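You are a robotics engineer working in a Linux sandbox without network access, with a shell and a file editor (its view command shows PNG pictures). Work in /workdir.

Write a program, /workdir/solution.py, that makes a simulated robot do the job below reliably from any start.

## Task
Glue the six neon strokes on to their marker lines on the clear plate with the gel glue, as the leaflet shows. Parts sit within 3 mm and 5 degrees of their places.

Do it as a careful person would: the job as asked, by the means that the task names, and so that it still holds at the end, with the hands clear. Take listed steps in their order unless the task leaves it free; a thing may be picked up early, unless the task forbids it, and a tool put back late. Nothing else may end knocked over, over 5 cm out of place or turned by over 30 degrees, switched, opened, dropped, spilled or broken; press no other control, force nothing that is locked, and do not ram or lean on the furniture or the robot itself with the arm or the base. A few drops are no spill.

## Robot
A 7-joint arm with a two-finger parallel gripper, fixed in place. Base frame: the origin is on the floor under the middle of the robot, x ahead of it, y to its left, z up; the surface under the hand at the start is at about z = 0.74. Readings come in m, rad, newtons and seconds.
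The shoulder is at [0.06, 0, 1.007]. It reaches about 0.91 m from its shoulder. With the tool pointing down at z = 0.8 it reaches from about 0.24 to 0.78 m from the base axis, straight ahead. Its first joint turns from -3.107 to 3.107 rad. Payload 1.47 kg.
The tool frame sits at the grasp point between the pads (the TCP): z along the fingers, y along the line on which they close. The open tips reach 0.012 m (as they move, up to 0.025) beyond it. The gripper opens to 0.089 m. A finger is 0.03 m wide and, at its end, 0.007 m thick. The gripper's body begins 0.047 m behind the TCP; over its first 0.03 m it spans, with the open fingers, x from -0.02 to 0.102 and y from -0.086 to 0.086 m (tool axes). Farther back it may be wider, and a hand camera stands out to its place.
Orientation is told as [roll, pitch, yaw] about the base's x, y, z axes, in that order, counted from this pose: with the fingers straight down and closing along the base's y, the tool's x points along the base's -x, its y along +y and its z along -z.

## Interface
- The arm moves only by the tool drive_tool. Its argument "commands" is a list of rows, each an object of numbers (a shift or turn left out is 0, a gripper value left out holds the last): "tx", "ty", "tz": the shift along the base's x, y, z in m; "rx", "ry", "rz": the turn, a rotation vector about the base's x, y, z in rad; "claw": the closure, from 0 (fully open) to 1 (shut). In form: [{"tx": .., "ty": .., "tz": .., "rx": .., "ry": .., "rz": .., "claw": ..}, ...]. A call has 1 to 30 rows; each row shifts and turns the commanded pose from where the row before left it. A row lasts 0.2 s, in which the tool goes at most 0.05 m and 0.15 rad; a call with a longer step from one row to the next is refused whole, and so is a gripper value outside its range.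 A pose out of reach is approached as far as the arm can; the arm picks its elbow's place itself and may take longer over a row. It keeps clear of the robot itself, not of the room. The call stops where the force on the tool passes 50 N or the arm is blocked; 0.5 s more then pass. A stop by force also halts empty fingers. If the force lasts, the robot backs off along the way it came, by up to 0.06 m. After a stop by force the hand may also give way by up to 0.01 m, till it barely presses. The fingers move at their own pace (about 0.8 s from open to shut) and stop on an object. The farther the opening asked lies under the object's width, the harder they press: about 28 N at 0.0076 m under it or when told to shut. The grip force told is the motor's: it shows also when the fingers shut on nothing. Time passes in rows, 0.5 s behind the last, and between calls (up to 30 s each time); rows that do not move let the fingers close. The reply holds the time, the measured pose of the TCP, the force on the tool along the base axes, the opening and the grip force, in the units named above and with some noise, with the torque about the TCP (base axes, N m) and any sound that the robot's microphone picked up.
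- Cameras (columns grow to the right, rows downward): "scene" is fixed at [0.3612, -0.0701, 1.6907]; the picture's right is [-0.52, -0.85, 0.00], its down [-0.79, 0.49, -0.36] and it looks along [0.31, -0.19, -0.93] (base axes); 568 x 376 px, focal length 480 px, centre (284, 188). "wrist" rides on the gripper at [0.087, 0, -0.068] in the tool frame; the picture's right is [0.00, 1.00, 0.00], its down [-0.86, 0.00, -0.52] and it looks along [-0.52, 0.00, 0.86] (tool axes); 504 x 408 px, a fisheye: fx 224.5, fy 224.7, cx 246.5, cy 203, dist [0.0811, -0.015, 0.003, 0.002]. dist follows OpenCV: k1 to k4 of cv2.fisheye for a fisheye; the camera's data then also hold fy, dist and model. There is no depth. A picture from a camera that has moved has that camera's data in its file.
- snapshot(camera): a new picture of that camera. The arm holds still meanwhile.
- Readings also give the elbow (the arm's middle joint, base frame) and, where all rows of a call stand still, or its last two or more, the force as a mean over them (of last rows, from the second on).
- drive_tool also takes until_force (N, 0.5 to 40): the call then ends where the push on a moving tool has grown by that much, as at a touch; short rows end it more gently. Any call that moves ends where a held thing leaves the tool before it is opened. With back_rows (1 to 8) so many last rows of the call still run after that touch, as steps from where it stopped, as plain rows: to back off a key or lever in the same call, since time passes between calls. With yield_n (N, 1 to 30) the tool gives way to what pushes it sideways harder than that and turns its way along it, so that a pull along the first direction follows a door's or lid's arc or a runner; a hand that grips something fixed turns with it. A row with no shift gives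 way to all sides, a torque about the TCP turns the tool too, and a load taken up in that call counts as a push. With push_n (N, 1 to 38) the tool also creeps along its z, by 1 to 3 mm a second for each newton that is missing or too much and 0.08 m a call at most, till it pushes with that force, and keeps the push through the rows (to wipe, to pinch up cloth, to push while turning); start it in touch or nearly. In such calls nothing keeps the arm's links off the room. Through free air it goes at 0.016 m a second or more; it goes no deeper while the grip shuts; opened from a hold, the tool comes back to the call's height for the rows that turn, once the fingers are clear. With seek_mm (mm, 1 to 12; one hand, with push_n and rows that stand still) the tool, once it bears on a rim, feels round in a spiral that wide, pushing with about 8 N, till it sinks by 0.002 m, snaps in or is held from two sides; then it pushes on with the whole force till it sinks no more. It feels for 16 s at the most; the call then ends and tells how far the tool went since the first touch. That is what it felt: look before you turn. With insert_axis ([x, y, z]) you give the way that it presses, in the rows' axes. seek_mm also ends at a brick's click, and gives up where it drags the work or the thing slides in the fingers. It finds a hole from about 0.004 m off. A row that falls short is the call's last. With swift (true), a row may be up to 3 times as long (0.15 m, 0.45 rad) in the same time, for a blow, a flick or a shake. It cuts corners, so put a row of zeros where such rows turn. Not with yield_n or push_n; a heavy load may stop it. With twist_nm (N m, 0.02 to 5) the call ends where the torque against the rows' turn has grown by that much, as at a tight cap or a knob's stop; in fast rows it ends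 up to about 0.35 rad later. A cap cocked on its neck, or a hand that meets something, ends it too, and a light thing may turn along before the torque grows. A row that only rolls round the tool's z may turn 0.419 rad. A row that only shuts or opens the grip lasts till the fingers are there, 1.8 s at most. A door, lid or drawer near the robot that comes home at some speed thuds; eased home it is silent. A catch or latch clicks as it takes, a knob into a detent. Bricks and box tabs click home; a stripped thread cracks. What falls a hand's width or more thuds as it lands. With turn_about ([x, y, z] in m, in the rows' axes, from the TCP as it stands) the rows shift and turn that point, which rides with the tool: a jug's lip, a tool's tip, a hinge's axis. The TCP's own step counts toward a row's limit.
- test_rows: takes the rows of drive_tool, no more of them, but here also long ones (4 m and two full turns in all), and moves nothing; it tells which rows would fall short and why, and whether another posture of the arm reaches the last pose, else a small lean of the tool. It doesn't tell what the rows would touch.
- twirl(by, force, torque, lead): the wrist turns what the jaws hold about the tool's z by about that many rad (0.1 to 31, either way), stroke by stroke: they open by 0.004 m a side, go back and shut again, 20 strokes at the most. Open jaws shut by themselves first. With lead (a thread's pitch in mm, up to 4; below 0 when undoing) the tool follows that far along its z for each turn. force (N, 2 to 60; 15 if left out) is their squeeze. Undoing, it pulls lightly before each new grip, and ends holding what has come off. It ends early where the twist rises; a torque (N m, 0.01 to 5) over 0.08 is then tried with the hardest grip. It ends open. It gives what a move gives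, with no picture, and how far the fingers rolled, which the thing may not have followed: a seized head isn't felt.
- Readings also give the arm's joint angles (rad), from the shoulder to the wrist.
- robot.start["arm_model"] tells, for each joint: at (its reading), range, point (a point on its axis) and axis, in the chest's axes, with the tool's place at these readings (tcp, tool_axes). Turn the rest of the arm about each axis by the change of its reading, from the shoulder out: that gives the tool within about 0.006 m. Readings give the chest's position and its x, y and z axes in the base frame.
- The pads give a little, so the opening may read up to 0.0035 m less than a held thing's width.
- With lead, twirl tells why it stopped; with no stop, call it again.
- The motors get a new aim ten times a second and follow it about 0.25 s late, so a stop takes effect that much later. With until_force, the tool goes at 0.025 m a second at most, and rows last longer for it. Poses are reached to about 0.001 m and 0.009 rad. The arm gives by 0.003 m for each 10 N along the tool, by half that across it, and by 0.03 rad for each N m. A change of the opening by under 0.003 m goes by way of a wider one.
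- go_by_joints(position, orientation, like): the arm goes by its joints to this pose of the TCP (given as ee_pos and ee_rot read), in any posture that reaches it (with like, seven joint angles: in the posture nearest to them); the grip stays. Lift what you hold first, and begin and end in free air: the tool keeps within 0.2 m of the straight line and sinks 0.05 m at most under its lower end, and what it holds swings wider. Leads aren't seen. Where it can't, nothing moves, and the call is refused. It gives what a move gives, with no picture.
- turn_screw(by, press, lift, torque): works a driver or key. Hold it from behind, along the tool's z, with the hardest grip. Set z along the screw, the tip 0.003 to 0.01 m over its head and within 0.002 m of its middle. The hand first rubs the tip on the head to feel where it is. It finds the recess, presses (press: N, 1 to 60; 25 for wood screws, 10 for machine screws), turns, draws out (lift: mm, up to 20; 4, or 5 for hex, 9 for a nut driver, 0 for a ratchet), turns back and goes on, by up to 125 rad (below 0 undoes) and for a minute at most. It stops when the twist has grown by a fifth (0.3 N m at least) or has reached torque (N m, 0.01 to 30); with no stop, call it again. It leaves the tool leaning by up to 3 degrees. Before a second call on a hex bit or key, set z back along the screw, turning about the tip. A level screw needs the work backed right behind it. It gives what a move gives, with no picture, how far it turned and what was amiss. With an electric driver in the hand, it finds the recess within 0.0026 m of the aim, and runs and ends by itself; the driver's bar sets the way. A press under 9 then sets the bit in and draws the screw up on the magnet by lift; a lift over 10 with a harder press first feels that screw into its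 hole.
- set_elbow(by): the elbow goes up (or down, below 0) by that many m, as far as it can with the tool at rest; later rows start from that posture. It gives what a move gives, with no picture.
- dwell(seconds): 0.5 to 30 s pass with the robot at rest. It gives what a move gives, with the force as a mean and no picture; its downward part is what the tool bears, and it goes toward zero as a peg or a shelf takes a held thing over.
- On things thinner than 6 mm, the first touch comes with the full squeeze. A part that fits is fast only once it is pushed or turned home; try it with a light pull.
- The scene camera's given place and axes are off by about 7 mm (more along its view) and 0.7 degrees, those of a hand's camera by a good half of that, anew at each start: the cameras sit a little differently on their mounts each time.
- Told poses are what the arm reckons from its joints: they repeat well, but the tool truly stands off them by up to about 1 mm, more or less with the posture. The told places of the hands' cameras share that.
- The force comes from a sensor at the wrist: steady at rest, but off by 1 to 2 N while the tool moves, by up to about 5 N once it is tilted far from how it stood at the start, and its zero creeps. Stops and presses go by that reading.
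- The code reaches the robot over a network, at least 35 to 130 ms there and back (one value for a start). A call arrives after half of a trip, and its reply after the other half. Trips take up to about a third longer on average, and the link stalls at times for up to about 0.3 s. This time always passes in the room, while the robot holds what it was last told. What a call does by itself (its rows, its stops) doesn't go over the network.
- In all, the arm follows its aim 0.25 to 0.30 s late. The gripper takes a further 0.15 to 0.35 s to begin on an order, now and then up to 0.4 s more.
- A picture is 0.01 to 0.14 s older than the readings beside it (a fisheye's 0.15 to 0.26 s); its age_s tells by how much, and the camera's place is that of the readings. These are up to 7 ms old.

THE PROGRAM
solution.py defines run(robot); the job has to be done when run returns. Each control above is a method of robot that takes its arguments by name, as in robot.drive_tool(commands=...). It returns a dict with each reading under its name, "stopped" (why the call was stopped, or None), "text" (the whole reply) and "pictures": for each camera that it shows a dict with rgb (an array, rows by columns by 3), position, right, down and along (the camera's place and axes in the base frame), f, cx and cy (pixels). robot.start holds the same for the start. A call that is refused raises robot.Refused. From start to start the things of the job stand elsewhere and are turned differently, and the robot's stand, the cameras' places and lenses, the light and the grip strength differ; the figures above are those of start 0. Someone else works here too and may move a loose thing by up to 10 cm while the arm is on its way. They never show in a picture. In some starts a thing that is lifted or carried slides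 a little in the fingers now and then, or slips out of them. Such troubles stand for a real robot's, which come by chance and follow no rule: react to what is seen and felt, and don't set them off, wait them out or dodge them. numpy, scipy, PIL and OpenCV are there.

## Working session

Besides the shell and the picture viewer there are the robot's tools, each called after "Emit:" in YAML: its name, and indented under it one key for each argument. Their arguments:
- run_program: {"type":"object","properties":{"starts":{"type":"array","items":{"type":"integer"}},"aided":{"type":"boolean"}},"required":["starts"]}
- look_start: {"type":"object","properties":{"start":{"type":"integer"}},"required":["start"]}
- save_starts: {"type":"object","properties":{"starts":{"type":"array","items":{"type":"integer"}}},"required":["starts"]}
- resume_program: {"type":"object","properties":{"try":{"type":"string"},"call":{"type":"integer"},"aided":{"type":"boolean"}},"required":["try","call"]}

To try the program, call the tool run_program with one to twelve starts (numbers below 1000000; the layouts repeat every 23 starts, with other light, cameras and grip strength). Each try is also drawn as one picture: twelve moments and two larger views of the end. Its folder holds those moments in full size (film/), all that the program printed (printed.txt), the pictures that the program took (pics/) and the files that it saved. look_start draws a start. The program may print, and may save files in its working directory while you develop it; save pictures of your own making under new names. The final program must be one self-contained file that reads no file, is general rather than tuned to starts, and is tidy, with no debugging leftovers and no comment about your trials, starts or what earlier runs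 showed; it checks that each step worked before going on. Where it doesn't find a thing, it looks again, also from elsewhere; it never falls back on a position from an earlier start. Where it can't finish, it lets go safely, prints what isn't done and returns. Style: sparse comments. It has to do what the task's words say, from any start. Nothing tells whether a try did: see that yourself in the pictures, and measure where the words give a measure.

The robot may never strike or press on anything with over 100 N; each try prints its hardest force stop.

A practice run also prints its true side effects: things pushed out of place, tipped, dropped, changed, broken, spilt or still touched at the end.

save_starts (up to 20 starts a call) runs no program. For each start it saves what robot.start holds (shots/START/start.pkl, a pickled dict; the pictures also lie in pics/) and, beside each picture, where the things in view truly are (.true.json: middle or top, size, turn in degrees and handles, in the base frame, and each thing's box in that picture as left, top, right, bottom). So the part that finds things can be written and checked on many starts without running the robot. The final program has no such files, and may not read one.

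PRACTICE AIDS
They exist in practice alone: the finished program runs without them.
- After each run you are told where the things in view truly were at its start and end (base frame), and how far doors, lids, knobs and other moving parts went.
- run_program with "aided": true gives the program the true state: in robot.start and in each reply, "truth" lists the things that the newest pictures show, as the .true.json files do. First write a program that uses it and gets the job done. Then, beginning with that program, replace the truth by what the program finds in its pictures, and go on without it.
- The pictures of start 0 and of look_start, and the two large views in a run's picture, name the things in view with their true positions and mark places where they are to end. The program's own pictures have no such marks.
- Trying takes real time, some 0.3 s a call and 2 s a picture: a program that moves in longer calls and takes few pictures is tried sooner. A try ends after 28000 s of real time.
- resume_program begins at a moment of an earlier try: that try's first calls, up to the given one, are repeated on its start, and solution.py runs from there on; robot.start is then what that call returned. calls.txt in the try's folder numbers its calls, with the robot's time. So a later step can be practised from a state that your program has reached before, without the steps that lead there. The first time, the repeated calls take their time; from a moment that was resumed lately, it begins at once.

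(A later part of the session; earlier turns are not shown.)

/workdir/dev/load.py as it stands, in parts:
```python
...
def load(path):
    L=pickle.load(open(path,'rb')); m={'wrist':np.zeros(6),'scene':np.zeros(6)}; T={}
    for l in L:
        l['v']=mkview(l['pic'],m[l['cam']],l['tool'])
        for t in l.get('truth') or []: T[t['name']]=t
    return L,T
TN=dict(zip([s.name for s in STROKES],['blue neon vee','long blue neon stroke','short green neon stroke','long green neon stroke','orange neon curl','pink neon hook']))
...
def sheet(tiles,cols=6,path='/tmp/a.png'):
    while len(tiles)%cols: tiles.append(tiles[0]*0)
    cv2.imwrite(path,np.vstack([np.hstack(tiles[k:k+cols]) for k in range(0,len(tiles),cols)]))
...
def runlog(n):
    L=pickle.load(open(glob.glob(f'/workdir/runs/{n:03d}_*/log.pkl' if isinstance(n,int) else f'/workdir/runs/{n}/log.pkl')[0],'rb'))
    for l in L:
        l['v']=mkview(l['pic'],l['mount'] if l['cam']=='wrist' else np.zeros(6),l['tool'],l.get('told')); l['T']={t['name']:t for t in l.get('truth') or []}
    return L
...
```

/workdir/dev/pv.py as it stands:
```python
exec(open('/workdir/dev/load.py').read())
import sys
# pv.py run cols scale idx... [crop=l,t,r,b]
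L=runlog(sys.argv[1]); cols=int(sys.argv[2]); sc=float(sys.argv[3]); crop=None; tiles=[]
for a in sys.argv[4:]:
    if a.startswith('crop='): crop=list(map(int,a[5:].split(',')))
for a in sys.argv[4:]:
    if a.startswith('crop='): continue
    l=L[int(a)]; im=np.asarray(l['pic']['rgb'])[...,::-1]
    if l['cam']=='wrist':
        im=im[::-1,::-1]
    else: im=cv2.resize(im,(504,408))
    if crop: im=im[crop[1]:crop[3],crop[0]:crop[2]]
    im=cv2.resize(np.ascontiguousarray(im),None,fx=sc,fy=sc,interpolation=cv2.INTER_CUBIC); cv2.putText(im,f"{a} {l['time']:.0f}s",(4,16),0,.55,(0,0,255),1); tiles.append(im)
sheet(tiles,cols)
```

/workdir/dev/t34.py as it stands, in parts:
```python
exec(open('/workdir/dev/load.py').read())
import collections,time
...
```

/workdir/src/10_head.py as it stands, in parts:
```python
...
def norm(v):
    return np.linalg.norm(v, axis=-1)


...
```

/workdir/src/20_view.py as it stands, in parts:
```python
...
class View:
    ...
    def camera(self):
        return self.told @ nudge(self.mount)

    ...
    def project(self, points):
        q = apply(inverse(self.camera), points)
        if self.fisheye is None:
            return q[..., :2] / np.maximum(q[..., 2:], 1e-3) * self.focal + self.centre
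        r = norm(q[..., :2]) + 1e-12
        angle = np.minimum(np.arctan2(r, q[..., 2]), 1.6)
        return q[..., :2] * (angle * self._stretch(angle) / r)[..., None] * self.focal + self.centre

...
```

View /tmp/a.png

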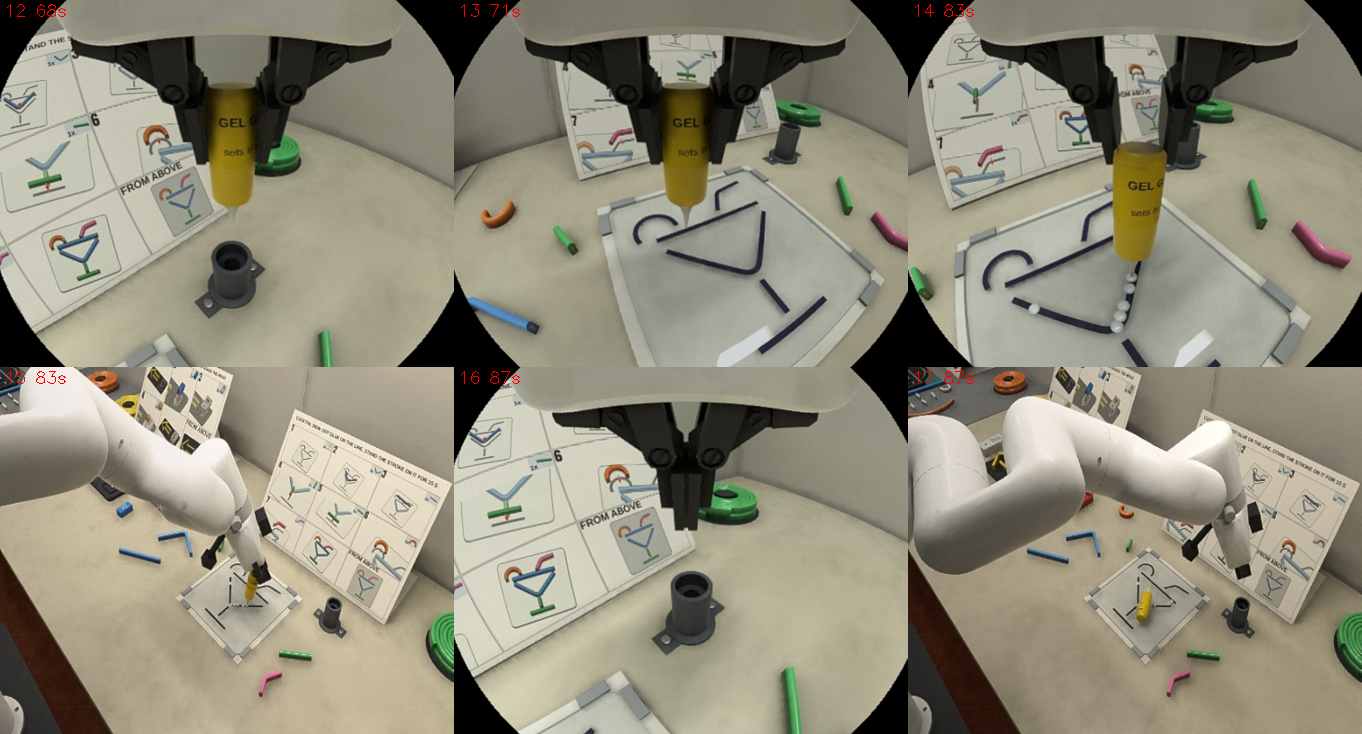

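Emit:
run_program:
  starts: [0,1,3,9,14,16,17,18,19,20,21,22]
  aided: true

```text
start 0: the program ran to its end; ended at 613 s after 406 calls; force stops 0; side effects: none; picture: runs/024_start0/film.png
truly, at the start (base frame, m): blue neon vee middle [0.751, -0.003, 0.748], turned -22.0 degrees; long blue neon stroke middle [0.555, -0.016, 0.748], turned 54.0 degrees; short green neon stroke middle [0.632, -0.115, 0.748], turned 154.0 degrees; long green neon stroke middle [0.518, -0.435, 0.748], turned 108.0 degrees; orange neon curl middle [0.709, -0.112, 0.748], turned -132.0 degrees; pink neon hook middle [0.55, -0.613, 0.748], turned 150.0 degrees; marked clear plate middle [0.62, -0.28, 0.745], turned -90.0 degrees; gel glue bottle middle [0.735, -0.475, 0.8], turned -90.0 degrees
truly, at the end (base frame, m): blue neon vee middle [0.619, -0.28, 0.755], turned -90.0 degrees; long blue neon stroke middle [0.66, -0.281, 0.755], turned 90.0 degrees; short green neon stroke middle [0.564, -0.281, 0.756], turned 90.0 degrees; long green neon stroke middle [0.537, -0.281, 0.756], turned 90.0 degrees; orange neon curl middle [0.68, -0.223, 0.756], turned -91.0 degrees; pink neon hook middle [0.689, -0.318, 0.756], turned -90.0 degrees; marked clear plate middle [0.62, -0.28, 0.745], turned -90.0 degrees; gel glue bottle middle [0.736, -0.475, 0.8], turned -90.0 degrees

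start 1: the program ran to its end; ended at 620 s after 404 calls; force stops 0; side effects: none; picture: runs/024_start1/film.png
truly, at the start (base frame, m): blue neon vee middle [0.734, 0.098, 0.748], turned 23.0 degrees; long blue neon stroke middle [0.884, -0.039, 0.748], turned -104.0 degrees; short green neon stroke middle [0.557, -0.001, 0.748], turned 132.0 degrees; long green neon stroke middle [0.54, -0.266, 0.748], turned 64.0 degrees; orange neon curl middle [0.706, 0.216, 0.748], turned -75.0 degrees; pink neon hook middle [0.707, -0.296, 0.748], turned -122.0 degrees; marked clear plate middle [0.72, -0.13, 0.745], turned -90.0 degrees; gel glue bottle middle [0.835, -0.325, 0.8], turned -90.0 degrees
truly, at the end (base frame, m): blue neon vee middle [0.718, -0.13, 0.755], turned -90.0 degrees; long blue neon stroke middle [0.76, -0.131, 0.755], turned -90.0 degrees; short green neon stroke middle [0.664, -0.13, 0.755], turned 90.0 degrees; long green neon stroke middle [0.637, -0.13, 0.755], turned 90.0 degrees; orange neon curl middle [0.781, -0.071, 0.756], turned -90.0 degrees; pink neon hook middle [0.787, -0.167, 0.755], turned -91.0 degrees; marked clear plate middle [0.72, -0.13, 0.745], turned -90.0 degrees; gel glue bottle middle [0.835, -0.325, 0.8], turned -89.0 degrees

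start 3: the program ran to its end; ended at 542 s after 388 calls; force stops 0; side effects: none; picture: runs/024_start3/film.png
truly, at the start (base frame, m): blue neon vee middle [0.534, 0.034, 0.748], turned -55.0 degrees; long blue neon stroke middle [0.374, -0.029, 0.748], turned 79.0 degrees; short green neon stroke middle [0.544, -0.068, 0.748], turned -152.0 degrees; long green neon stroke middle [0.633, -0.464, 0.748], turned -75.0 degrees; orange neon curl middle [0.684, 0.013, 0.748], turned -63.0 degrees; pink neon hook middle [0.553, -0.497, 0.748], turned -34.0 degrees; new module middle [0.52, 0.225, 0.749], turned -84.0 degrees; scrap tray middle [0.645, 0.185, 0.752], turned -90.0 degrees; marked clear plate middle [0.57, -0.23, 0.745], turned -90.0 degrees
truly, at the end (base frame, m): blue neon vee middle [0.403, -0.235, 0.758], turned 91.0 degrees; long blue neon stroke middle [0.36, -0.234, 0.755], turned -90.0 degrees; short green neon stroke middle [0.544, -0.068, 0.748], turned -152.0 degrees; long green neon stroke middle [0.633, -0.464, 0.748], turned -75.0 degrees; orange neon curl middle [0.684, 0.013, 0.748], turned -63.0 degrees; pink neon hook middle [0.553, -0.497, 0.748], turned -34.0 degrees; marked clear plate middle [0.401, -0.235, 0.747], turned 91.0 degrees; gel glue bottle middle [0.684, -0.424, 0.8], turned -98.0 degrees
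the blue vee did not stick; trying again
the long blue stroke did not stick; trying again
the fingers met something at the long blue stroke; trying again
the fingers met something at the long blue stroke; trying again
the arm did not get there (out of reach); trying again
the arm did not get there (out of reach); trying again
not done: the fingers met something at the long blue stroke

start 9: the program ran to its end; ended at 614 s after 417 calls; force stops 0; side effects: none; picture: runs/024_start9/film.png
truly, at the start (base frame, m): blue neon vee middle [0.563, 0.334, 0.748], turned 89.0 degrees; long blue neon stroke middle [0.399, 0.377, 0.748], turned 7.0 degrees; short green neon stroke middle [0.724, -0.066, 0.748], turned 67.0 degrees; long green neon stroke middle [0.599, -0.184, 0.748], turned 43.0 degrees; orange neon curl middle [0.38, 0.223, 0.748], turned 33.0 degrees; pink neon hook middle [0.428, -0.171, 0.748], turned -81.0 degrees; gel glue bottle middle [0.685, -0.125, 0.8], turned -90.0 degrees; marked clear plate middle [0.57, 0.07, 0.745], turned -90.0 degrees
truly, at the end (base frame, m): blue neon vee middle [0.568, 0.07, 0.756], turned -90.0 degrees; long blue neon stroke middle [0.61, 0.069, 0.756], turned -90.0 degrees; short green neon stroke middle [0.515, 0.069, 0.755], turned 90.0 degrees; long green neon stroke middle [0.487, 0.071, 0.755], turned 90.0 degrees; orange neon curl middle [0.629, 0.128, 0.755], turned -89.0 degrees; pink neon hook middle [0.639, 0.033, 0.755], turned -90.0 degrees; marked clear plate middle [0.57, 0.07, 0.745], turned -90.0 degrees; gel glue bottle middle [0.685, -0.124, 0.8], turned -91.0 degrees; cocktail sign leaflet middle [0.869, 0.07, 0.873], turned -90.0 degrees
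the fingers did not close on the blue vee; trying again

start 14: the program ran to its end; ended at 735 s after 513 calls; force stops 0; side effects: none; picture: runs/024_start14/film.png
truly, at the start (base frame, m): blue neon vee middle [0.407, 0.291, 0.748], turned 88.0 degrees; long blue neon stroke middle [0.398, 0.042, 0.748], turned 82.0 degrees; short green neon stroke middle [0.707, -0.201, 0.748], turned -97.0 degrees; long green neon stroke middle [0.365, -0.069, 0.748], turned -159.0 degrees; orange neon curl middle [0.626, 0.303, 0.748], turned -160.0 degrees; pink neon hook middle [0.473, -0.101, 0.748], turned -157.0 degrees; marked clear plate middle [0.57, 0.07, 0.745], turned -90.0 degrees; gel glue bottle middle [0.685, -0.125, 0.8], turned -90.0 degrees; cocktail sign leaflet middle [0.839, 0.055, 0.873], turned -95.0 degrees
truly, at the end (base frame, m): blue neon vee middle [0.568, 0.071, 0.756], turned -90.0 degrees; long blue neon stroke middle [0.61, 0.07, 0.756], turned 90.0 degrees; short green neon stroke middle [0.515, 0.071, 0.755], turned -90.0 degrees; long green neon stroke middle [0.488, 0.07, 0.755], turned -90.0 degrees; orange neon curl middle [0.631, 0.129, 0.756], turned -90.0 degrees; pink neon hook middle [0.473, -0.101, 0.748], turned -157.0 degrees; gel glue bottle middle [0.629, -0.061, 0.753], turned 159.0 degrees; cocktail sign leaflet middle [0.839, 0.055, 0.873], turned -95.0 degrees; marked clear plate middle [0.57, 0.071, 0.745], turned -90.0 degrees; green neon reel middle [0.845, -0.375, 0.758], turned -84.0 degrees
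the fingers did not close on the blue vee; trying again
the glue is too old; trying again
the arm did not get there (stopped in row 7: the held thing left the tool; the commanded pose is now the measured one); trying again
the glue bottle is not in its holder; trying again
the glue bottle is not in its holder; trying again
the glue bottle is not in its holder; trying again
the glue bottle is not in its holder; trying again
not done: the glue bottle is not in its holder

start 16: the program ran to its end; ended at 765 s after 549 calls; force stops 0; side effects: none; picture: runs/024_start16/film.png
truly, at the start (base frame, m): blue neon vee middle [0.736, 0.151, 0.748], turned -158.0 degrees; long blue neon stroke middle [0.454, 0.142, 0.748], turned -1.0 degrees; short green neon stroke middle [0.439, -0.168, 0.748], turned -162.0 degrees; long green neon stroke middle [0.411, 0.006, 0.748], turned 150.0 degrees; orange neon curl middle [0.778, 0.044, 0.748], turned 73.0 degrees; pink neon hook middle [0.634, -0.392, 0.748], turned -124.0 degrees; new module middle [0.57, 0.375, 0.749], turned -84.0 degrees; scrap tray middle [0.695, 0.335, 0.752], turned -90.0 degrees; arrow sign board middle [0.62, 0.565, 0.763], turned -90.0 degrees
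truly, at the end (base frame, m): blue neon vee middle [0.618, -0.08, 0.755], turned -90.0 degrees; long blue neon stroke middle [0.568, 0.074, 0.745], turned -36.0 degrees; short green neon stroke middle [0.439, -0.168, 0.748], turned -162.0 degrees; long green neon stroke middle [0.411, 0.006, 0.748], turned 150.0 degrees; orange neon curl middle [0.778, 0.044, 0.748], turned 73.0 degrees; pink neon hook middle [0.634, -0.392, 0.748], turned -124.0 degrees; marked clear plate middle [0.62, -0.08, 0.745], turned -90.0 degrees; scrap tray middle [0.695, 0.335, 0.752], turned -90.0 degrees; new module middle [0.57, 0.375, 0.749], turned -84.0 degrees; cocktail sign leaflet middle [0.919, -0.08, 0.873], turned -90.0 degrees; gel glue bottle middle [0.736, -0.274, 0.8], turned -89.0 degrees
the arm did not get there (stopped in row 13: the held thing left the tool; the commanded pose is now the measured one); trying again
the long blue stroke could not be approached; trying again
the long blue stroke could not be approached; trying again
the long blue stroke could not be approached; trying again
the long blue stroke could not be approached; trying again
not done: the long blue stroke could not be approached

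start 17: the program ran to its end; ended at 566 s after 459 calls; force stops 0; side effects: none; picture: runs/024_start17/film.png
truly, at the start (base frame, m): blue neon vee middle [0.531, 0.087, 0.748], turned 92.0 degrees; long blue neon stroke middle [0.398, 0.098, 0.748], turned 3.0 degrees; short green neon stroke middle [0.403, -0.115, 0.748], turned -160.0 degrees; long green neon stroke middle [0.722, -0.206, 0.748], turned -28.0 degrees; orange neon curl middle [0.726, 0.131, 0.748], turned 142.0 degrees; pink neon hook middle [0.573, -0.341, 0.748], turned 19.0 degrees; gel glue bottle middle [0.685, -0.325, 0.8], turned -90.0 degrees; marked clear plate middle [0.57, -0.13, 0.745], turned -90.0 degrees
truly, at the end (base frame, m): blue neon vee middle [0.568, -0.13, 0.755], turned -90.0 degrees; long blue neon stroke middle [0.611, -0.13, 0.755], turned -90.0 degrees; short green neon stroke middle [0.325, -0.175, 0.744], turned -62.0 degrees; long green neon stroke middle [0.722, -0.206, 0.748], turned -28.0 degrees; orange neon curl middle [0.726, 0.131, 0.748], turned 142.0 degrees; pink neon hook middle [0.573, -0.341, 0.748], turned 19.0 degrees; gel glue bottle middle [0.685, -0.324, 0.8], turned -91.0 degrees; marked clear plate middle [0.571, -0.13, 0.745], turned -90.0 degrees; green neon reel middle [0.845, -0.575, 0.758], turned -84.0 degrees
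the fingers did not close on the short green stroke; trying again
the short green stroke is not to be seen; trying again
the short green stroke is not to be seen; trying again
the short green stroke is not to be seen; trying again
the short green stroke is not to be seen; trying again
not done: the short green stroke is not to be seen

start 18: the program ran to its end; ended at 601 s after 402 calls; force stops 0; side effects: none; picture: runs/024_start18/film.png
truly, at the start (base frame, m): blue neon vee middle [0.65, 0.049, 0.748], turned -108.0 degrees; long blue neon stroke middle [0.469, 0.044, 0.748], turned -118.0 degrees; short green neon stroke middle [0.589, -0.379, 0.748], turned 125.0 degrees; long green neon stroke middle [0.474, -0.384, 0.748], turned -85.0 degrees; orange neon curl middle [0.755, -0.013, 0.748], turned 118.0 degrees; pink neon hook middle [0.666, -0.448, 0.748], turned 122.0 degrees; marked clear plate middle [0.62, -0.18, 0.745], turned -90.0 degrees; gel glue bottle middle [0.735, -0.375, 0.8], turned -90.0 degrees
truly, at the end (base frame, m): blue neon vee middle [0.619, -0.179, 0.756], turned -90.0 degrees; long blue neon stroke middle [0.66, -0.181, 0.755], turned -90.0 degrees; short green neon stroke middle [0.566, -0.18, 0.756], turned 90.0 degrees; long green neon stroke middle [0.538, -0.179, 0.755], turned -90.0 degrees; orange neon curl middle [0.679, -0.122, 0.755], turned -90.0 degrees; pink neon hook middle [0.689, -0.217, 0.755], turned -90.0 degrees; marked clear plate middle [0.62, -0.18, 0.745], turned -90.0 degrees; gel glue bottle middle [0.736, -0.375, 0.8], turned -92.0 degrees
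the fingers did not close on the blue vee; trying again

start 19: the program ran to its end; ended at 610 s after 414 calls; force stops 0; side effects: none; picture: runs/024_start19/film.png
truly, at the start (base frame, m): blue neon vee middle [0.596, 0.108, 0.748], turned 22.0 degrees; long blue neon stroke middle [0.311, -0.08, 0.748], turned 101.0 degrees; short green neon stroke middle [0.561, -0.32, 0.748], turned 170.0 degrees; long green neon stroke middle [0.335, -0.286, 0.748], turned -49.0 degrees; orange neon curl middle [0.754, 0.116, 0.748], turned 170.0 degrees; pink neon hook middle [0.732, -0.111, 0.748], turned -95.0 degrees; marked clear plate middle [0.57, -0.13, 0.745], turned -90.0 degrees; new module middle [0.52, 0.325, 0.749], turned -84.0 degrees; scrap tray middle [0.645, 0.285, 0.752], turned -90.0 degrees
truly, at the end (base frame, m): blue neon vee middle [0.569, -0.13, 0.756], turned -90.0 degrees; long blue neon stroke middle [0.611, -0.131, 0.756], turned 90.0 degrees; short green neon stroke middle [0.516, -0.13, 0.755], turned -90.0 degrees; long green neon stroke middle [0.485, -0.13, 0.755], turned -90.0 degrees; orange neon curl middle [0.631, -0.073, 0.756], turned -90.0 degrees; pink neon hook middle [0.637, -0.167, 0.755], turned -90.0 degrees; marked clear plate middle [0.57, -0.13, 0.745], turned -90.0 degrees; gel glue bottle middle [0.685, -0.324, 0.8], turned -91.0 degrees; cocktail sign leaflet middle [0.871, -0.163, 0.873], turned -90.0 degrees

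start 20: the program ran to its end; ended at 602 s after 391 calls; force stops 0; side effects: none; picture: runs/024_start20/film.png
truly, at the start (base frame, m): blue neon vee middle [0.631, 0.022, 0.748], turned 83.0 degrees; long blue neon stroke middle [0.724, 0.056, 0.748], turned -69.0 degrees; short green neon stroke middle [0.327, -0.438, 0.748], turned -1.0 degrees; long green neon stroke middle [0.609, -0.393, 0.748], turned -167.0 degrees; orange neon curl middle [0.534, -0.045, 0.748], turned -122.0 degrees; pink neon hook middle [0.529, -0.496, 0.748], turned 159.0 degrees; new module middle [0.52, 0.225, 0.749], turned -84.0 degrees; marked clear plate middle [0.57, -0.23, 0.745], turned -90.0 degrees; scrap tray middle [0.645, 0.185, 0.752], turned -90.0 degrees
truly, at the end (base frame, m): blue neon vee middle [0.568, -0.23, 0.755], turned -90.0 degrees; long blue neon stroke middle [0.611, -0.229, 0.755], turned 90.0 degrees; short green neon stroke middle [0.514, -0.23, 0.756], turned 90.0 degrees; long green neon stroke middle [0.487, -0.229, 0.755], turned -90.0 degrees; orange neon curl middle [0.63, -0.17, 0.755], turned -90.0 degrees; pink neon hook middle [0.638, -0.266, 0.756], turned -90.0 degrees; marked clear plate middle [0.57, -0.23, 0.745], turned -90.0 degrees; gel glue bottle middle [0.686, -0.426, 0.8], turned -90.0 degrees; cocktail sign leaflet middle [0.869, -0.23, 0.873], turned -90.0 degrees

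start 21: the program ran to its end; ended at 599 s after 403 calls; force stops 0; side effects: none; picture: runs/024_start21/film.png
truly, at the start (base frame, m): blue neon vee middle [0.579, 0.237, 0.748], turned -96.0 degrees; long blue neon stroke middle [0.45, 0.166, 0.748], turned 26.0 degrees; short green neon stroke middle [0.432, 0.041, 0.748], turned 39.0 degrees; long green neon stroke middle [0.569, -0.314, 0.748], turned -55.0 degrees; orange neon curl middle [0.782, 0.261, 0.748], turned 119.0 degrees; pink neon hook middle [0.476, -0.317, 0.748], turned 6.0 degrees; marked clear plate middle [0.57, -0.03, 0.745], turned -90.0 degrees; gel glue bottle middle [0.685, -0.225, 0.8], turned -90.0 degrees; cocktail sign leaflet middle [0.841, -0.087, 0.873], turned -90.0 degrees
truly, at the end (base frame, m): blue neon vee middle [0.568, -0.03, 0.755], turned -90.0 degrees; long blue neon stroke middle [0.611, -0.03, 0.755], turned -90.0 degrees; short green neon stroke middle [0.514, -0.03, 0.755], turned 90.0 degrees; long green neon stroke middle [0.487, -0.03, 0.755], turned -90.0 degrees; orange neon curl middle [0.63, 0.028, 0.755], turned -90.0 degrees; pink neon hook middle [0.638, -0.068, 0.755], turned -90.0 degrees; marked clear plate middle [0.571, -0.03, 0.745], turned -90.0 degrees; gel glue bottle middle [0.686, -0.225, 0.8], turned -89.0 degrees; cocktail sign leaflet middle [0.841, -0.087, 0.873], turned -90.0 degrees

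start 22: the program ran to its end; ended at 491 s after 348 calls; force stops 0; side effects: none; picture: runs/024_start22/film.png
truly, at the start (base frame, m): blue neon vee middle [0.579, 0.155, 0.748], turned 165.0 degrees; long blue neon stroke middle [0.413, 0.058, 0.748], turned -26.0 degrees; short green neon stroke middle [0.516, -0.355, 0.748], turned 13.0 degrees; long green neon stroke middle [0.417, -0.296, 0.748], turned -159.0 degrees; orange neon curl middle [0.592, 0.05, 0.748], turned -37.0 degrees; pink neon hook middle [0.595, -0.357, 0.748], turned -111.0 degrees; marked clear plate middle [0.57, -0.13, 0.745], turned -90.0 degrees; gel glue bottle middle [0.685, -0.325, 0.8], turned -90.0 degrees; cocktail sign leaflet middle [0.838, -0.045, 0.873], turned -97.0 degrees
truly, at the end (base frame, m): blue neon vee middle [0.426, 0.102, 0.753], turned -91.0 degrees; long blue neon stroke middle [0.468, 0.098, 0.752], turned 89.0 degrees; short green neon stroke middle [0.516, -0.355, 0.748], turned 13.0 degrees; orange neon curl middle [0.592, 0.05, 0.748], turned -37.0 degrees; pink neon hook middle [0.595, -0.357, 0.748], turned -111.0 degrees; gel glue bottle middle [0.658, -0.161, 0.756], turned -168.0 degrees; cocktail sign leaflet middle [0.838, -0.045, 0.873], turned -97.0 degrees; green neon reel middle [0.845, -0.575, 0.758], turned -84.0 degrees
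the blue vee did not stick; trying again
the arm did not get there (stopped in row 6: the held thing left the tool; the commanded pose is now the measured one); trying again
the long blue stroke did not stick; trying again
the long blue stroke did not stick; trying again
the arm did not get there (stopped in row 9: the held thing left the tool; the commanded pose is now the measured one); trying again
the glue bottle is not in its holder; trying again
not done: the glue bottle is not in its holder
```

```bash
cd /workdir; python3 dev/sum.py 24 3 22 17 14 16 | cut -c1-190; python3 dev/sum.py 24 0 1 9 18 19 20 21 | grep '!\|#' | cut -c1-170
```

```text
# 024_start3
  level 0.747 0.7463
    !  123.6 p17 levelled 4.5 [ 0.2 0.8 3.1 0. 0. -0. ] [-2.1, 1.1, 6.6]
    !  125.5 p18 stands 0.54 [-0.3 1.2 0.4] err [ 1.2 0.3 -1. ] 0 tilt 3
    !  146.9 p18 TROUBLE the blue vee did not stick 
    !  157.6 p21 levelled 4.7 [ 0.9 1.3 3.9 0. 0. -0.3] [-1.8, 2.3, 8.7]
    !  193.9 p27 hold glue bottle 0.94 [ 0. -0. -3. -0.1 -0. 0. ] 0.0256 old err [0.3 0.3 3.6] tilt 0 new err [0.3 0.4 0.5] tilt 0
    !  196.6 p28 hold glue bottle 0.95 [-0. -0. -3.2 -0.2 -0. 0. ] 0.0256 old err [-0.1 -0.5 3. ] tilt 0 new err [-0. -0.4 -0.2] tilt 0
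    !  221.1 p30 carry blue vee 0 0.008 err [-2.6 -3.1 -4.6] -0 tilt 3
  blue vee    age 38.2 off [-0.4 0.5 0.5] TRUE [0. 0. 1.] 0.0 tilt 3 pull -0.01 age 39.6 off [ 1.5 -3.5 0.3] TRUE [-1. 0. 1.] 0.0 tilt 4 pull 2.37
    !  258.9 p32 over long blue stroke 0.0 [0. 0. 0.] err [-46. 74.4 -0. ] -1 tilt 0 cost 0.0
    !  286.4 p37 hold glue bottle 0.82 [ 0. -0. 4.8 -0.1 0. 0. ] 0.0256 old err [-0.4 0.1 -4.2] tilt 0 new err [-0.3 0.1 0.6] tilt 0
    !  320.2 p40 levelled 4.7 [-0.2 -1.1 3.8 -0.2 0.1 -0.4] [-2.5, 1.0, 6.6]
    !  344.8 p41 TROUBLE the long blue stroke did not stick 
    !  352.8 p44 carry long blue stroke 24 0.008 err [ 0.4 0.3 -4.4] 0 tilt 1
    !  359.5 p44 levelled 8.3 [ 0.5 0. 3. 0.1 -0.1 0.1] [-2.8, 2.0, 7.4]
  long blue   age 37.9 off [-0.5 0.3 -1. ] TRUE [ 1. -2. 0.] 179.0 tilt 1 pull -2.85 sought
# 024_start14
  level 0.7463 0.7456
    !  104.0 p16 TROUBLE the fingers did not close on the blue vee 
    !  108.3 p19 over blue vee 0.05 [-11.1 19.9 16.9] err [ 8.1 37. -0.7] 10 tilt 0 cost 0.0
    !  150.3 p26 TROUBLE the glue is too old 
    !  163.0 p29 levelled 2.6 [ 0. 0. 1.6 -0.2 -0.2 -0. ] [-0.7, -0.6, 2.8]
  blue vee    age 79.4 age 35.1 off [-0.2 -0.7 0.5] TRUE [0. 1. 1.] 0.0 tilt 0 pull 2.3
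  long blue   age 34.9 off [-0.6 -0.6 0.1] TRUE [ 0. -1. 1.] 180.0 tilt 0 pull 2.53
  short gree  age 29.9 off [-0.1 -0.9 -0. ] TRUE [0. 0. 0.] 0.0 tilt 1 pull 2.52
  long green  age 31.9 off [ 0.2 1.5 -0.2] TRUE [ 1. -1. 0.] 0.0 tilt 0 pull 2.03
  orange cur  age 31.7 off [0.2 0.2 0. ] TRUE [1.6 1. 1. ] 0.0 tilt 0 pull 2.34
    !  663.5 p83 TROUBLE the arm did not get there (stopped in row 7: the held thing left the tool; the commanded pose is now the measured one) 
    !  678.7 p87 TROUBLE the glue bottle is not in its holder 
    !  693.9 p91 TROUBLE the glue bottle is not in its holder 
    !  709.2 p95 TROUBLE the glue bottle is not in its holder 
    !  722.0 p99 TROUBLE the glue bottle is not in its holder 
    !  734.8 p103 TROUBLE the glue bottle is not in its holder 
  pink hook  
# 024_start16
  level 0.7466 0.7457
  blue vee    age 42.4 off [ 0.1 0.2 -0. ] TRUE [0. 0. 0.] 0.0 tilt 0 pull 2.17
    !  217.2 p25 TROUBLE the arm did not get there (stopped in row 13: the held thing left the tool; the commanded pose is now the measured one) 
    !  244.9 p33 over long blue stroke 0.01 [ 3.8 -4.3 -0.1] err [-3.7 1.2 2.6] -0 tilt 110 cost 0.0
    !  266.7 p39 over long blue stroke 0.02 [ 3.6 -3.3 0. ] err [-3.8 1.4 2.6] -0 tilt 110 cost 0.0
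    !  294.1 p45 over long blue stroke 0.01 [-3. -3.8 -0. ] err [ 2. -2.1 2.6] -0 tilt 110 cost 0.0
    !  321.7 p51 over long blue stroke 0.01 [ 3.4 -3.2 -0.1] err [-3.8 1.5 2.6] -0 tilt 110 cost 0.0
    !  321.7 p51 TROUBLE the long blue stroke could not be approached 
    !  354.0 p59 over long blue stroke 0.02 [-4.1 -1.8 0.1] err [ 2.3 -2.5 2.6] -0 tilt 110 cost 0.0
    !  388.1 p65 over long blue stroke 0.02 [-3.5 -3.5 -0.2] err [ 1.8 -2.8 2.6] -1 tilt 110 cost 0.0
    !  422.2 p71 over long blue stroke 0.02 [-2.7 -3.5 0. ] err [ 2.1 -2.5 2.6] -0 tilt 110 cost 0.0
    !  449.6 p77 over long blue stroke 0.01 [ 3.7 -2.7 0. ] err [-3.8 1.8 2.6] -0 tilt 110 cost 0.0
    !  449.6 p77 TROUBLE the long blue stroke could not be approached 
    !  477.6 p85 over long blue stroke 0.01 [ 3.2 -2.6 -0.2] err [-3.4 1.3 2.6] -0 tilt 110 cost 0.0
    !  499.8 p91 over long blue stroke 0.02 [ 3.3 -2.6 -0. ] err [-3.3 0.8 2.6] -0 tilt 110 cost 0.0
  long blue  
# 024_start17
  level 0.7465 0.7458
    !  113.1 p18 stands 0.58 [-0.7 -0.3 -0.1] err [ 0.2 1.2 -0.5] -0 tilt 0
  blue vee    age 37.2 off [-0.7 -0. 0.1] TRUE [0. 0. 0.] 0.0 tilt 0 pull 2.39
  long blue   age 38.6 off [ 1. -0.6 0. ] TRUE [1. 0. 0.] 0.0 tilt 0 pull 2.44
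    !  284.8 p34 TROUBLE the fingers did not close on the short green stroke 
    !  288.8 p37 over short green stroke 0.0 [0. 0. 0.] err [77.7 60.4 3.5] 82 tilt 90 cost 0.0
    !  290.6 p38 over short green stroke 0.02 [-2.7 -9.6 0.8] err [-0.9 -9.3 3.5] 54 tilt 90 cost 0.0
    !  338.1 p53 TROUBLE the short green stroke is not to be seen 
    !  394.7 p70 TROUBLE the short green stroke is not to be seen 
    !  450.9 p87 TROUBLE the short green stroke is not to be seen 
    !  508.7 p104 TROUBLE the short green stroke is not to be seen 
    !  565.0 p121 TROUBLE the short green stroke is not to be seen 
  short gree 
# 024_start22
  level 0.7473 0.7469
    !  108.0 p17 carry blue vee 348 0.008 err [-0.5 -0.8 2.9] 0 tilt 3
    !  113.9 p17 levelled 4.7 [-0.7 0.2 3. -0.2 -0. -0.1] [-2.0, 0.9, 6.3]
    !  137.1 p18 TROUBLE the blue vee did not stick 
    !  170.0 p25 hold glue bottle 0.97 [-0. -0.4 19.6 -0.6 0. 0. ] 0.0255 old err [ -0.4 0.2 -18.8] tilt 1 new err [-0.4 0.3 0.8] tilt 1
    !  182.4 p27 over blue vee 0.79 [0.3 0.6 0.1] err [-1.6 -1.6 -3.7] 0 tilt 4 cost 0.0
    !  190.7 p28 carry blue vee 124 0.008 err [-1.6 -1.6 -3.4] 0 tilt 4
    !  197.2 p29 stands 0.68 [ 2.7 -2.4 -0.3] err [-4.7 -4.3 -4.7] 0 tilt 5
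  blue vee    age 35.2 off [-0.2 -0.8 -0.5] TRUE [0. 1. 1.] 0.0 tilt 3 pull 0.2 age 34.8 off [ 0.9 -4.3 -0.2] TRUE [0. 0.9 1. ] 0.0 tilt 5 pull 2.22
    !  236.1 p31 TROUBLE the arm did not get there (stopped in row 6: the held thing left the tool; the commanded pose is now the measured one) 
    !  274.0 p38 hold glue bottle 0.96 [-0. 0.1 6. -0. 0. -0. ] 0.0255 old err [-0.8 0. -4.6] tilt 0 new err [-0.9 0.1 1.4] tilt 0
    !  306.1 p41 levelled 4.8 [-0.2 -0.6 3.8 -0.3 -0.2 0.1] [-2.4, 0.0, 8.0]
    !  330.3 p42 TROUBLE the long blue stroke did not stick 
    !  338.1 p45 carry long blue stroke 0 0.008 err [-0.2 -0.8 -2.7] -0 tilt 0
    !  378.1 p51 hold glue bottle 0.95 [ 0. -0.1 5.8 -0.4 -0. 0. ] 0.0255 old err [-0.5 0.7 -4.3] tilt 0 new err [-0.5 0.9 1.5] tilt 0
  long blue   age 37.3 off [0.7 2. 0.5] TRUE [0. 3.4 0. ] 0.0 tilt 0 pull -1.94 age 33.9 off [ 0.8 -1.7 -0.8] TRUE [ 0. -1.6 0. ] 180.0 tilt 0 pull -2.2
# 024_start0
# 024_start1
    !  181.2 p20 levelled 3.7 [-0.1 0.4 2.8 0.1 0.1 -0.3] [-0.4, 0.2, 3.7]
    !  591.8 p66 stands 0.35 [ 4.4 2.2 -3.8] err [ 2.1 -4.5 -0.2] -4 tilt 0
# 024_start9
    !  100.7 p16 TROUBLE the fingers did not close on the blue vee 
    !  104.7 p19 over blue vee 0.0 [-31.3 76.4 87.9] err [-17.8 48.3 0.2] 91 tilt 0 cost 0.0
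# 024_start18
    !  112.6 p16 TROUBLE the fingers did not close on the blue vee 
    !  116.8 p19 over blue vee 0.0 [0. 0. 0.] err [-79. -60.3 0.4] -32 tilt 0 cost 0.0
    !  137.1 p22 stands 0.74 [ 0.1 0.1 -0.1] err [-0.3 -1.4 -0.6] -0 tilt 0
# 024_start19
    !  169.5 p22 hold glue bottle 0.93 [-0. -0. -3.7 -0.3 -0. 0. ] 0.0255 old err [ 0.5 -0.1 3.1] tilt 0 new err [ 0.6 0.1 -0.6] tilt 0
    !  301.0 p36 stands 0.66 [-0.3 0.4 -0.1] err [ 0.6 1.2 -0.1] -0 tilt 0
    !  556.0 p64 hold glue bottle 0.97 [ 0. 0.1 -3.9 -0.1 -0. 0. ] 0.0255 old err [1.1 0.5 3.6] tilt 0 new err [ 1.2 0.6 -0.3] tilt 0
# 024_start20
    !  574.0 p66 stands 0.21 [ 1.7 1.6 -1. ] err [ 1.5 -2.5 -1.2] -1 tilt 1
# 024_start21
    !  571.5 p66 stands 0.47 [-0.2 -1.8 1.1] err [-1.8 -1.1 -0.1] 1 tilt 0
```

```bash
cd /workdir; sed -n 8,26p runs/024_start3/out.txt | cut -c1-200; echo; sed -n 8,26p runs/024_start22/out.txt | cut -c1-200; python3 dev/pv.py 024_start3 3 0.9 17 18 19 20 21 22
```

```text
  74.5 p13 hold glue bottle 0.94 [ 0.  -0.1  0.3 -0.3 -0.   0. ] 0.026 old err [-0.3 -0.7 -0. ] tilt 0 new err [-0.3 -0.6  0.3] tilt 0
  74.5 p13 plate 122 [ 0.1  0.1 -0. ]
  79.3 p13 dot [-0.1 -0.2  0. ] [-0.1, 0.1, 0.3]
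  85.4 p13 dot [0.7 0.8 0. ] [0.2, 0.1, 0.4]
  90.7 p13 dot [ 0.7 -0.5 -0.2] [-0.2, 0.0, 0.6]
  92.5 p14 hold glue bottle 0.94 [-0.  -0.1  0.2 -0.2  0.   0. ] 0.026 old err [-0.2  0.2  0.3] tilt 0 new err [-0.2  0.3  0.5] tilt 0
  92.5 p14 dots seen 3 of 3
  95.0 p15 hold glue bottle 0.95 [ 0.   0.   0.3 -0.1 -0.   0. ] 0.026 old err [-0.4  0.3 -0.2] tilt 0 new err [-0.4  0.4  0.1] tilt 0
 100.1 p15 returned [ 0.1  0.3 -0.1] [-0.1, 0.4, 0.4]
 107.6 p16 over blue vee 1.0 [ 0.1 -0.2 -0.1] err [-0.2  0.  -0. ] -0 tilt 0 cost 0.0
 113.4 p16 took [ 0.5  0.2 -0.3 -0.1 -0.   0.2] [0.4, 0.2, 1.0]
 117.5 p17 carry blue vee 0 0.008 err [0.1 0.1 0.2] 0 tilt 0
 117.5 p17 plate 67 [-0.2 -0.2  0.1]
 117.5 p17 glue age 38.2
 121.2 p17 down [ 0.  -0.   3.8  0.   0.  -0. ] [0.0, 0.1, 0.0]
 123.6 p17 levelled 4.5 [ 0.2  0.8  3.1  0.   0.  -0. ] [-2.1, 1.1, 6.6]
 125.5 p18 stands 0.54 [-0.3  1.2  0.4] err [ 1.2  0.3 -1. ] 0 tilt 3
 125.5 p18 plate 50 [ 0.1  0.7 -0.1]
 125.5 p18 off [-0.4  0.5  0.5] TRUE [0. 0. 1.] 0.0 tilt 3

  67.3 p13 hold glue bottle 0.96 [ 0.  -0.   1.4 -0.2 -0.   0. ] 0.0255 old err [-0.2  0.2  0.3] tilt 0 new err [-0.2  0.4  1.7] tilt 0
  67.3 p13 plate 108 [ 0.1 -0.7 -0.1]
  72.8 p13 dot [ 0.5 -0.4 -0.3] [-0.3, -0.4, 0.9]
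  77.3 p13 dot [-0.3 -0.6 -0.4] [0.0, -0.1, 0.3]
  81.7 p13 dot [-0.4  0.2 -0.2] [-0.3, -0.1, 0.8]
  83.4 p14 hold glue bottle 0.96 [-0.  -0.1  1.4 -0.3 -0.   0. ] 0.0255 old err [ 0.2  0.3 -0. ] tilt 0 new err [0.2 0.5 1.4] tilt 0
  83.4 p14 dots seen 3 of 3
  86.0 p15 hold glue bottle 0.95 [-0.  -0.2  1.4 -0.4  0.   0. ] 0.0255 old err [-0.6  0.1 -0.2] tilt 0 new err [-0.6  0.2  1.2] tilt 0
  89.5 p15 returned [ 0.8 -0.4 -0.3] [-0.3, -0.1, 0.9]
  97.9 p16 over blue vee 0.99 [-0.3  0.5 -0.3] err [-0.2  0.2  0.3] -0 tilt 0 cost 0.0
 102.8 p16 took [-0.1  0.  -0.4  0.2 -0.  -0. ] [0.0, 0.0, 0.1]
 108.0 p17 carry blue vee 348 0.008 err [-0.5 -0.8  2.9] 0 tilt 3
 108.0 p17 plate 92 [-0.2  0.8  0.1]
 108.0 p17 glue age 35.2
 111.6 p17 down [-0.6 -0.1  4.  -0.2 -0.1  0. ] [0.4, 0.3, 0.3]
 113.9 p17 levelled 4.7 [-0.7  0.2  3.  -0.2 -0.  -0.1] [-2.0, 0.9, 6.3]
 115.9 p18 stands 0.87 [-0.1 -0.4 -0.4] err [-0.3 -0.8 -0.7] -0 tilt 3
 115.9 p18 plate 70 [0.1 0.4 0.1]
 115.9 p18 off [-0.2 -0.8 -0.5] TRUE [0. 1. 1.] 0.0 tilt 3
```

View /tmp/a.png

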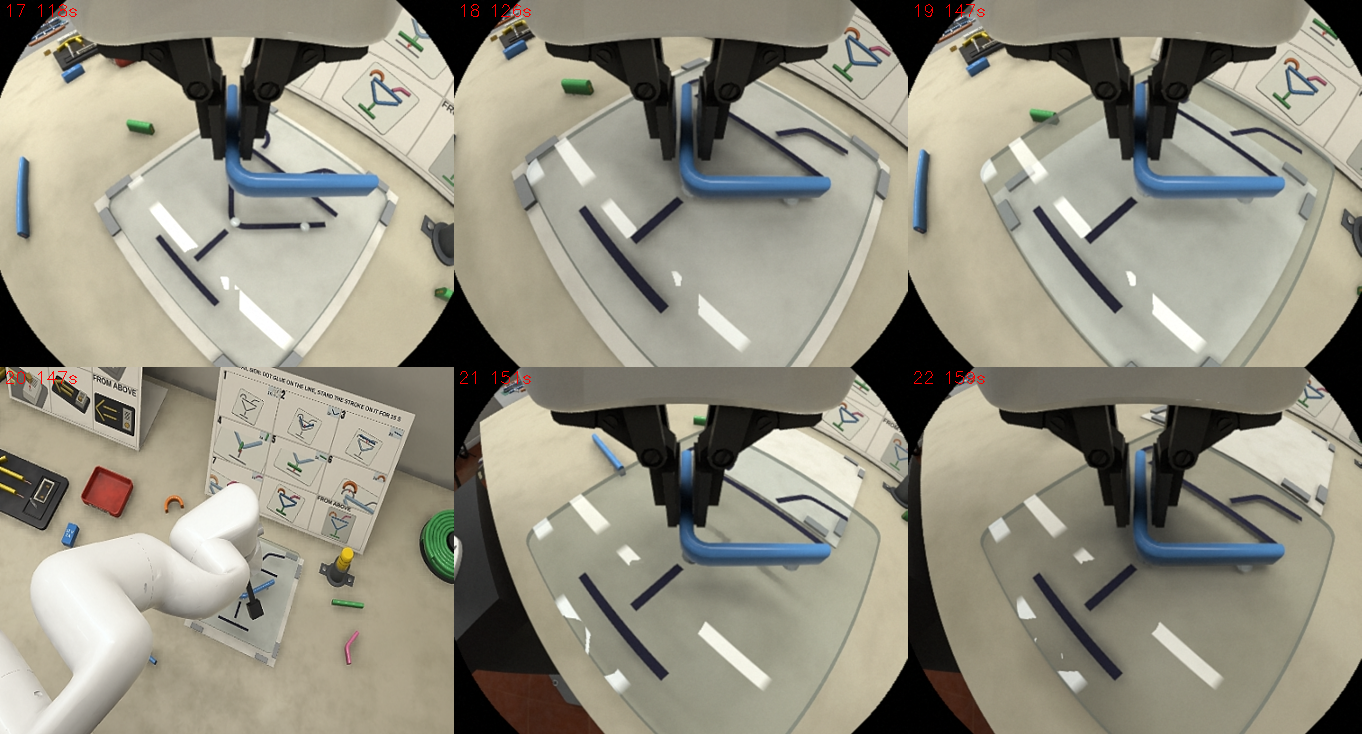

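```bash
cd /workdir; sed -n 26,36p runs/024_start3/out.txt | cut -c1-200; echo; sed -n 26,32p runs/024_start22/out.txt | cut -c1-200; grep -h "down\|levelled" runs/024_start{0,1,9,18}/out.txt | cut -c1-120 | head -30
```

```text
 125.5 p18 off [-0.4  0.5  0.5] TRUE [0. 0. 1.] 0.0 tilt 3
 145.9 p18 pull -0.01
 146.9 p18 TROUBLE the blue vee did not stick |  elbow: [0.2179, -0.056, 1.253] joints allow a turn about the tool's z of: [1.745, -5.585] chest position: [0.0, -0.0001, 1.0071] chest axes: [[1.0, 0.0
 150.9 p21 carry blue vee 0 0.008 err [ 0.2  0.8 -0.9] 1 tilt 3
 155.2 p21 down [ 0.3 -0.6  4.  -0.1  0.1 -0.3] [-0.2, 0.1, -1.6]
 157.6 p21 levelled 4.7 [ 0.9  1.3  3.9  0.   0.  -0.3] [-1.8, 2.3, 8.7]
 159.3 p22 stands 0.83 [-0.4  3.  -0.2] err [ 2.1  2.3 -5. ] 1 tilt 3
 164.0 p23 over blue vee 0.91 [ 0.2 -0.9 -0.7] err [ 1.1  2.  -5. ] 0 tilt 3 cost 0.0
 167.4 p24 holder 0.96 [-0.5  0.4] err [ 0.2 -0.2  0.5] tilt 0
 172.0 p24 gripped [-0.8  0.   0.7  0.  -0.   0.4] [-0.2, -0.1, 0.5]
 173.8 p25 hold glue bottle 0.94 [-0.   0.1  0.1 -0.1  0.   0. ] 0.0256 old err [-0.4 -0.7 -0.2] tilt 0 new err [-0.4 -0.6 -0.1] tilt 0

 115.9 p18 off [-0.2 -0.8 -0.5] TRUE [0. 1. 1.] 0.0 tilt 3
 136.1 p18 pull 0.2
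 137.1 p18 TROUBLE the blue vee did not stick | 749, -0.951] elbow: [0.2, -0.0411, 1.266] joints allow a turn about the tool's z of: [4.712, -2.793] chest position: [-0.0, 0.0, 1.0069] chest axes: [[1
 140.6 p21 over blue vee 0.94 [-1.5  1.1 -1.5] err [-1.2 -1.3 -3.7] 0 tilt 4 cost 0.0
 144.8 p22 holder 0.78 [ 1.4 -1.8] err [-1.   0.4  0.8] tilt 0
 148.9 p22 gripped [ 0.6 -0.3  0.5  0.  -0.2  0.1] [0.0, 0.4, 0.1]
 150.7 p23 hold glue bottle 0.94 [-0.  -0.1  1.2 -0.2 -0.   0. ] 0.0255 old err [-0.3  0.3 -0. ] tilt 0 new err [-0.3  0.4  1.2] tilt 0
 118.0 p17 down [-0.5 -0.   0.4 -0.1 -0.1  0.1] [0.1, -0.1, 0.5]
 207.3 p26 down [ 0.1 -0.4  0.1 -0.1 -0.   0. ] [0.0, -0.1, 0.8]
 304.4 p35 down [-0.4  0.5  0.4 -0.  -0.3 -0.3] [-0.1, -0.1, 0.3]
 386.5 p44 down [-0.5 -0.3  0.5 -0.   0.1  0.2] [0.5, -0.1, 0.2]
 477.3 p53 down [ 0.4 -0.6  0.9 -0.1 -0.  -0.2] [0.6, 0.0, 0.5]
 527.2 p56 down [-0.3  0.7 -0.  -0.  -0.1  0.2] [-0.1, -0.3, 0.1]
 583.4 p65 down [ 0.5  0.3  0.7 -0.2  0.1  0.1] [0.4, 0.1, 0.6]
 131.1 p17 down [-0.2 -0.4  0.3  0.   0.2 -0.3] [1.0, 0.1, 0.0]
 179.0 p20 down [-0.   0.1  3.  -0.2  0.1 -0.3] [-0.1, -0.2, 0.1]
 181.2 p20 levelled 3.7 [-0.1  0.4  2.8  0.1  0.1 -0.3] [-0.4, 0.2, 3.7]
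 242.7 p29 down [ 0.1 -0.3  0.2 -0.2  0.2 -0. ] [0.3, 0.2, 0.2]
 323.6 p38 down [-0.7 -0.3 -0.2  0.1  0.3 -0.2] [0.4, 0.3, 0.2]
 415.6 p47 down [ 0.1 -0.4  0.3  0.1 -0.3 -0.3] [-0.3, 0.0, 0.4]
 505.9 p56 down [-0.3 -0.6  0.1 -0.1  0.3 -0.4] [0.6, 0.6, -1.0]
 590.6 p65 down [-0.3 -0.4 -0.7 -0.3  0.3 -0.3] [0.2, 0.5, 0.2]
 124.1 p21 down [ 0.2 -0.4  0.9  0.   0.2 -0.1] [-0.1, 0.3, 0.1]
 221.2 p30 down [ 0.1  0.   1.1  0.1  0.1 -0.1] [0.1, 0.0, 0.2]
 275.7 p33 down [-0.2  0.4  0.8 -0.2  0.3  0. ] [0.0, 0.2, 0.7]
 338.2 p42 down [ 0.6  0.4 -0.4 -0.1 -0.   0.2] [0.2, 0.2, 0.3]
 418.0 p51 down [-0.1 -0.4 -0.2 -0.2  0.2  0. ] [0.1, 0.0, -0.1]
 503.8 p60 down [ 0.  -0.4  1.   0.1  0.  -0.4] [0.0, 0.1, 0.0]
 585.8 p69 down [-0.4  0.4  0.5  0.  -0.1 -0.4] [0.2, 0.2, 0.0]
 135.5 p21 down [-0.4  0.7  0.8  0.2 -0.2  0.1] [-1.1, -0.2, 0.3]
 218.8 p30 down [ 0.5 -0.1  0.2  0.3 -0.1 -0.1] [0.0, -0.3, 0.2]
 305.4 p39 down [-0.2  0.1  0.2  0.1  0.2 -0.2] [0.0, -0.7, -0.4]
 393.6 p48 down [ 0.1 -0.4 -0.1 -0.1 -0.   0.3] [-0.5, -0.6, 0.4]
 477.1 p57 down [-0.2 -0.6  0.5 -0.   0.1  0.3] [-0.3, -0.5, -0.2]
 571.7 p66 down [-0.4  0.  -0.5 -0.5  0.   0. ] [-0.8, -0.4, -0.7]
```

```bash
cd /workdir; cat > dev/t38.py <<'P'
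exec(open('/workdir/dev/load.py').read())
import sys
# t38.py name size run:idx ...  crops round the truth
name=sys.argv[1]; half=float(sys.argv[2]); tiles=[]
for a in sys.argv[3:]:
    d,idx=a.split(':'); L=runlog(d)
    for i in idx.split(','):
        l=L[int(i)]; t=l['T'].get(TN.get(name,name)) or [x for k,x in l['T'].items() if name in k][0]; v=l['v']
        c=v.project(np.array(t['centre'])); h=half*v.focal[0]/norm(np.array(t['centre'])-v.camera[:3,3]); k=170/h
        im=cv2.warpAffine(v.rgb[...,::-1].copy(),np.array([[k,0,170-k*c[0]],[0,k,170-k*c[1]]]),(340,340),flags=cv2.INTER_CUBIC)[::-1,::-1].copy()
        cv2.putText(im,f"{d[-7:]} {i} tilt {t['tilt']}",(4,16),0,.5,(0,0,255),1); tiles.append(im)
sheet(tiles,4)
P
python3 dev/t38.py "short green stroke" 0.04 023_start11:54,70,76,100 024_start17:38; cp /tmp/a.png /tmp/b.png; python3 dev/t38.py "long blue stroke" 0.085 024_start16:33,39,45,27; python3 -c "
import cv2,numpy as np
cv2.imwrite('/tmp/a.png',np.vstack([cv2.imread('/tmp/b.png'),cv2.imread('/tmp/a.png')]))"
```

```text
(no output)
```

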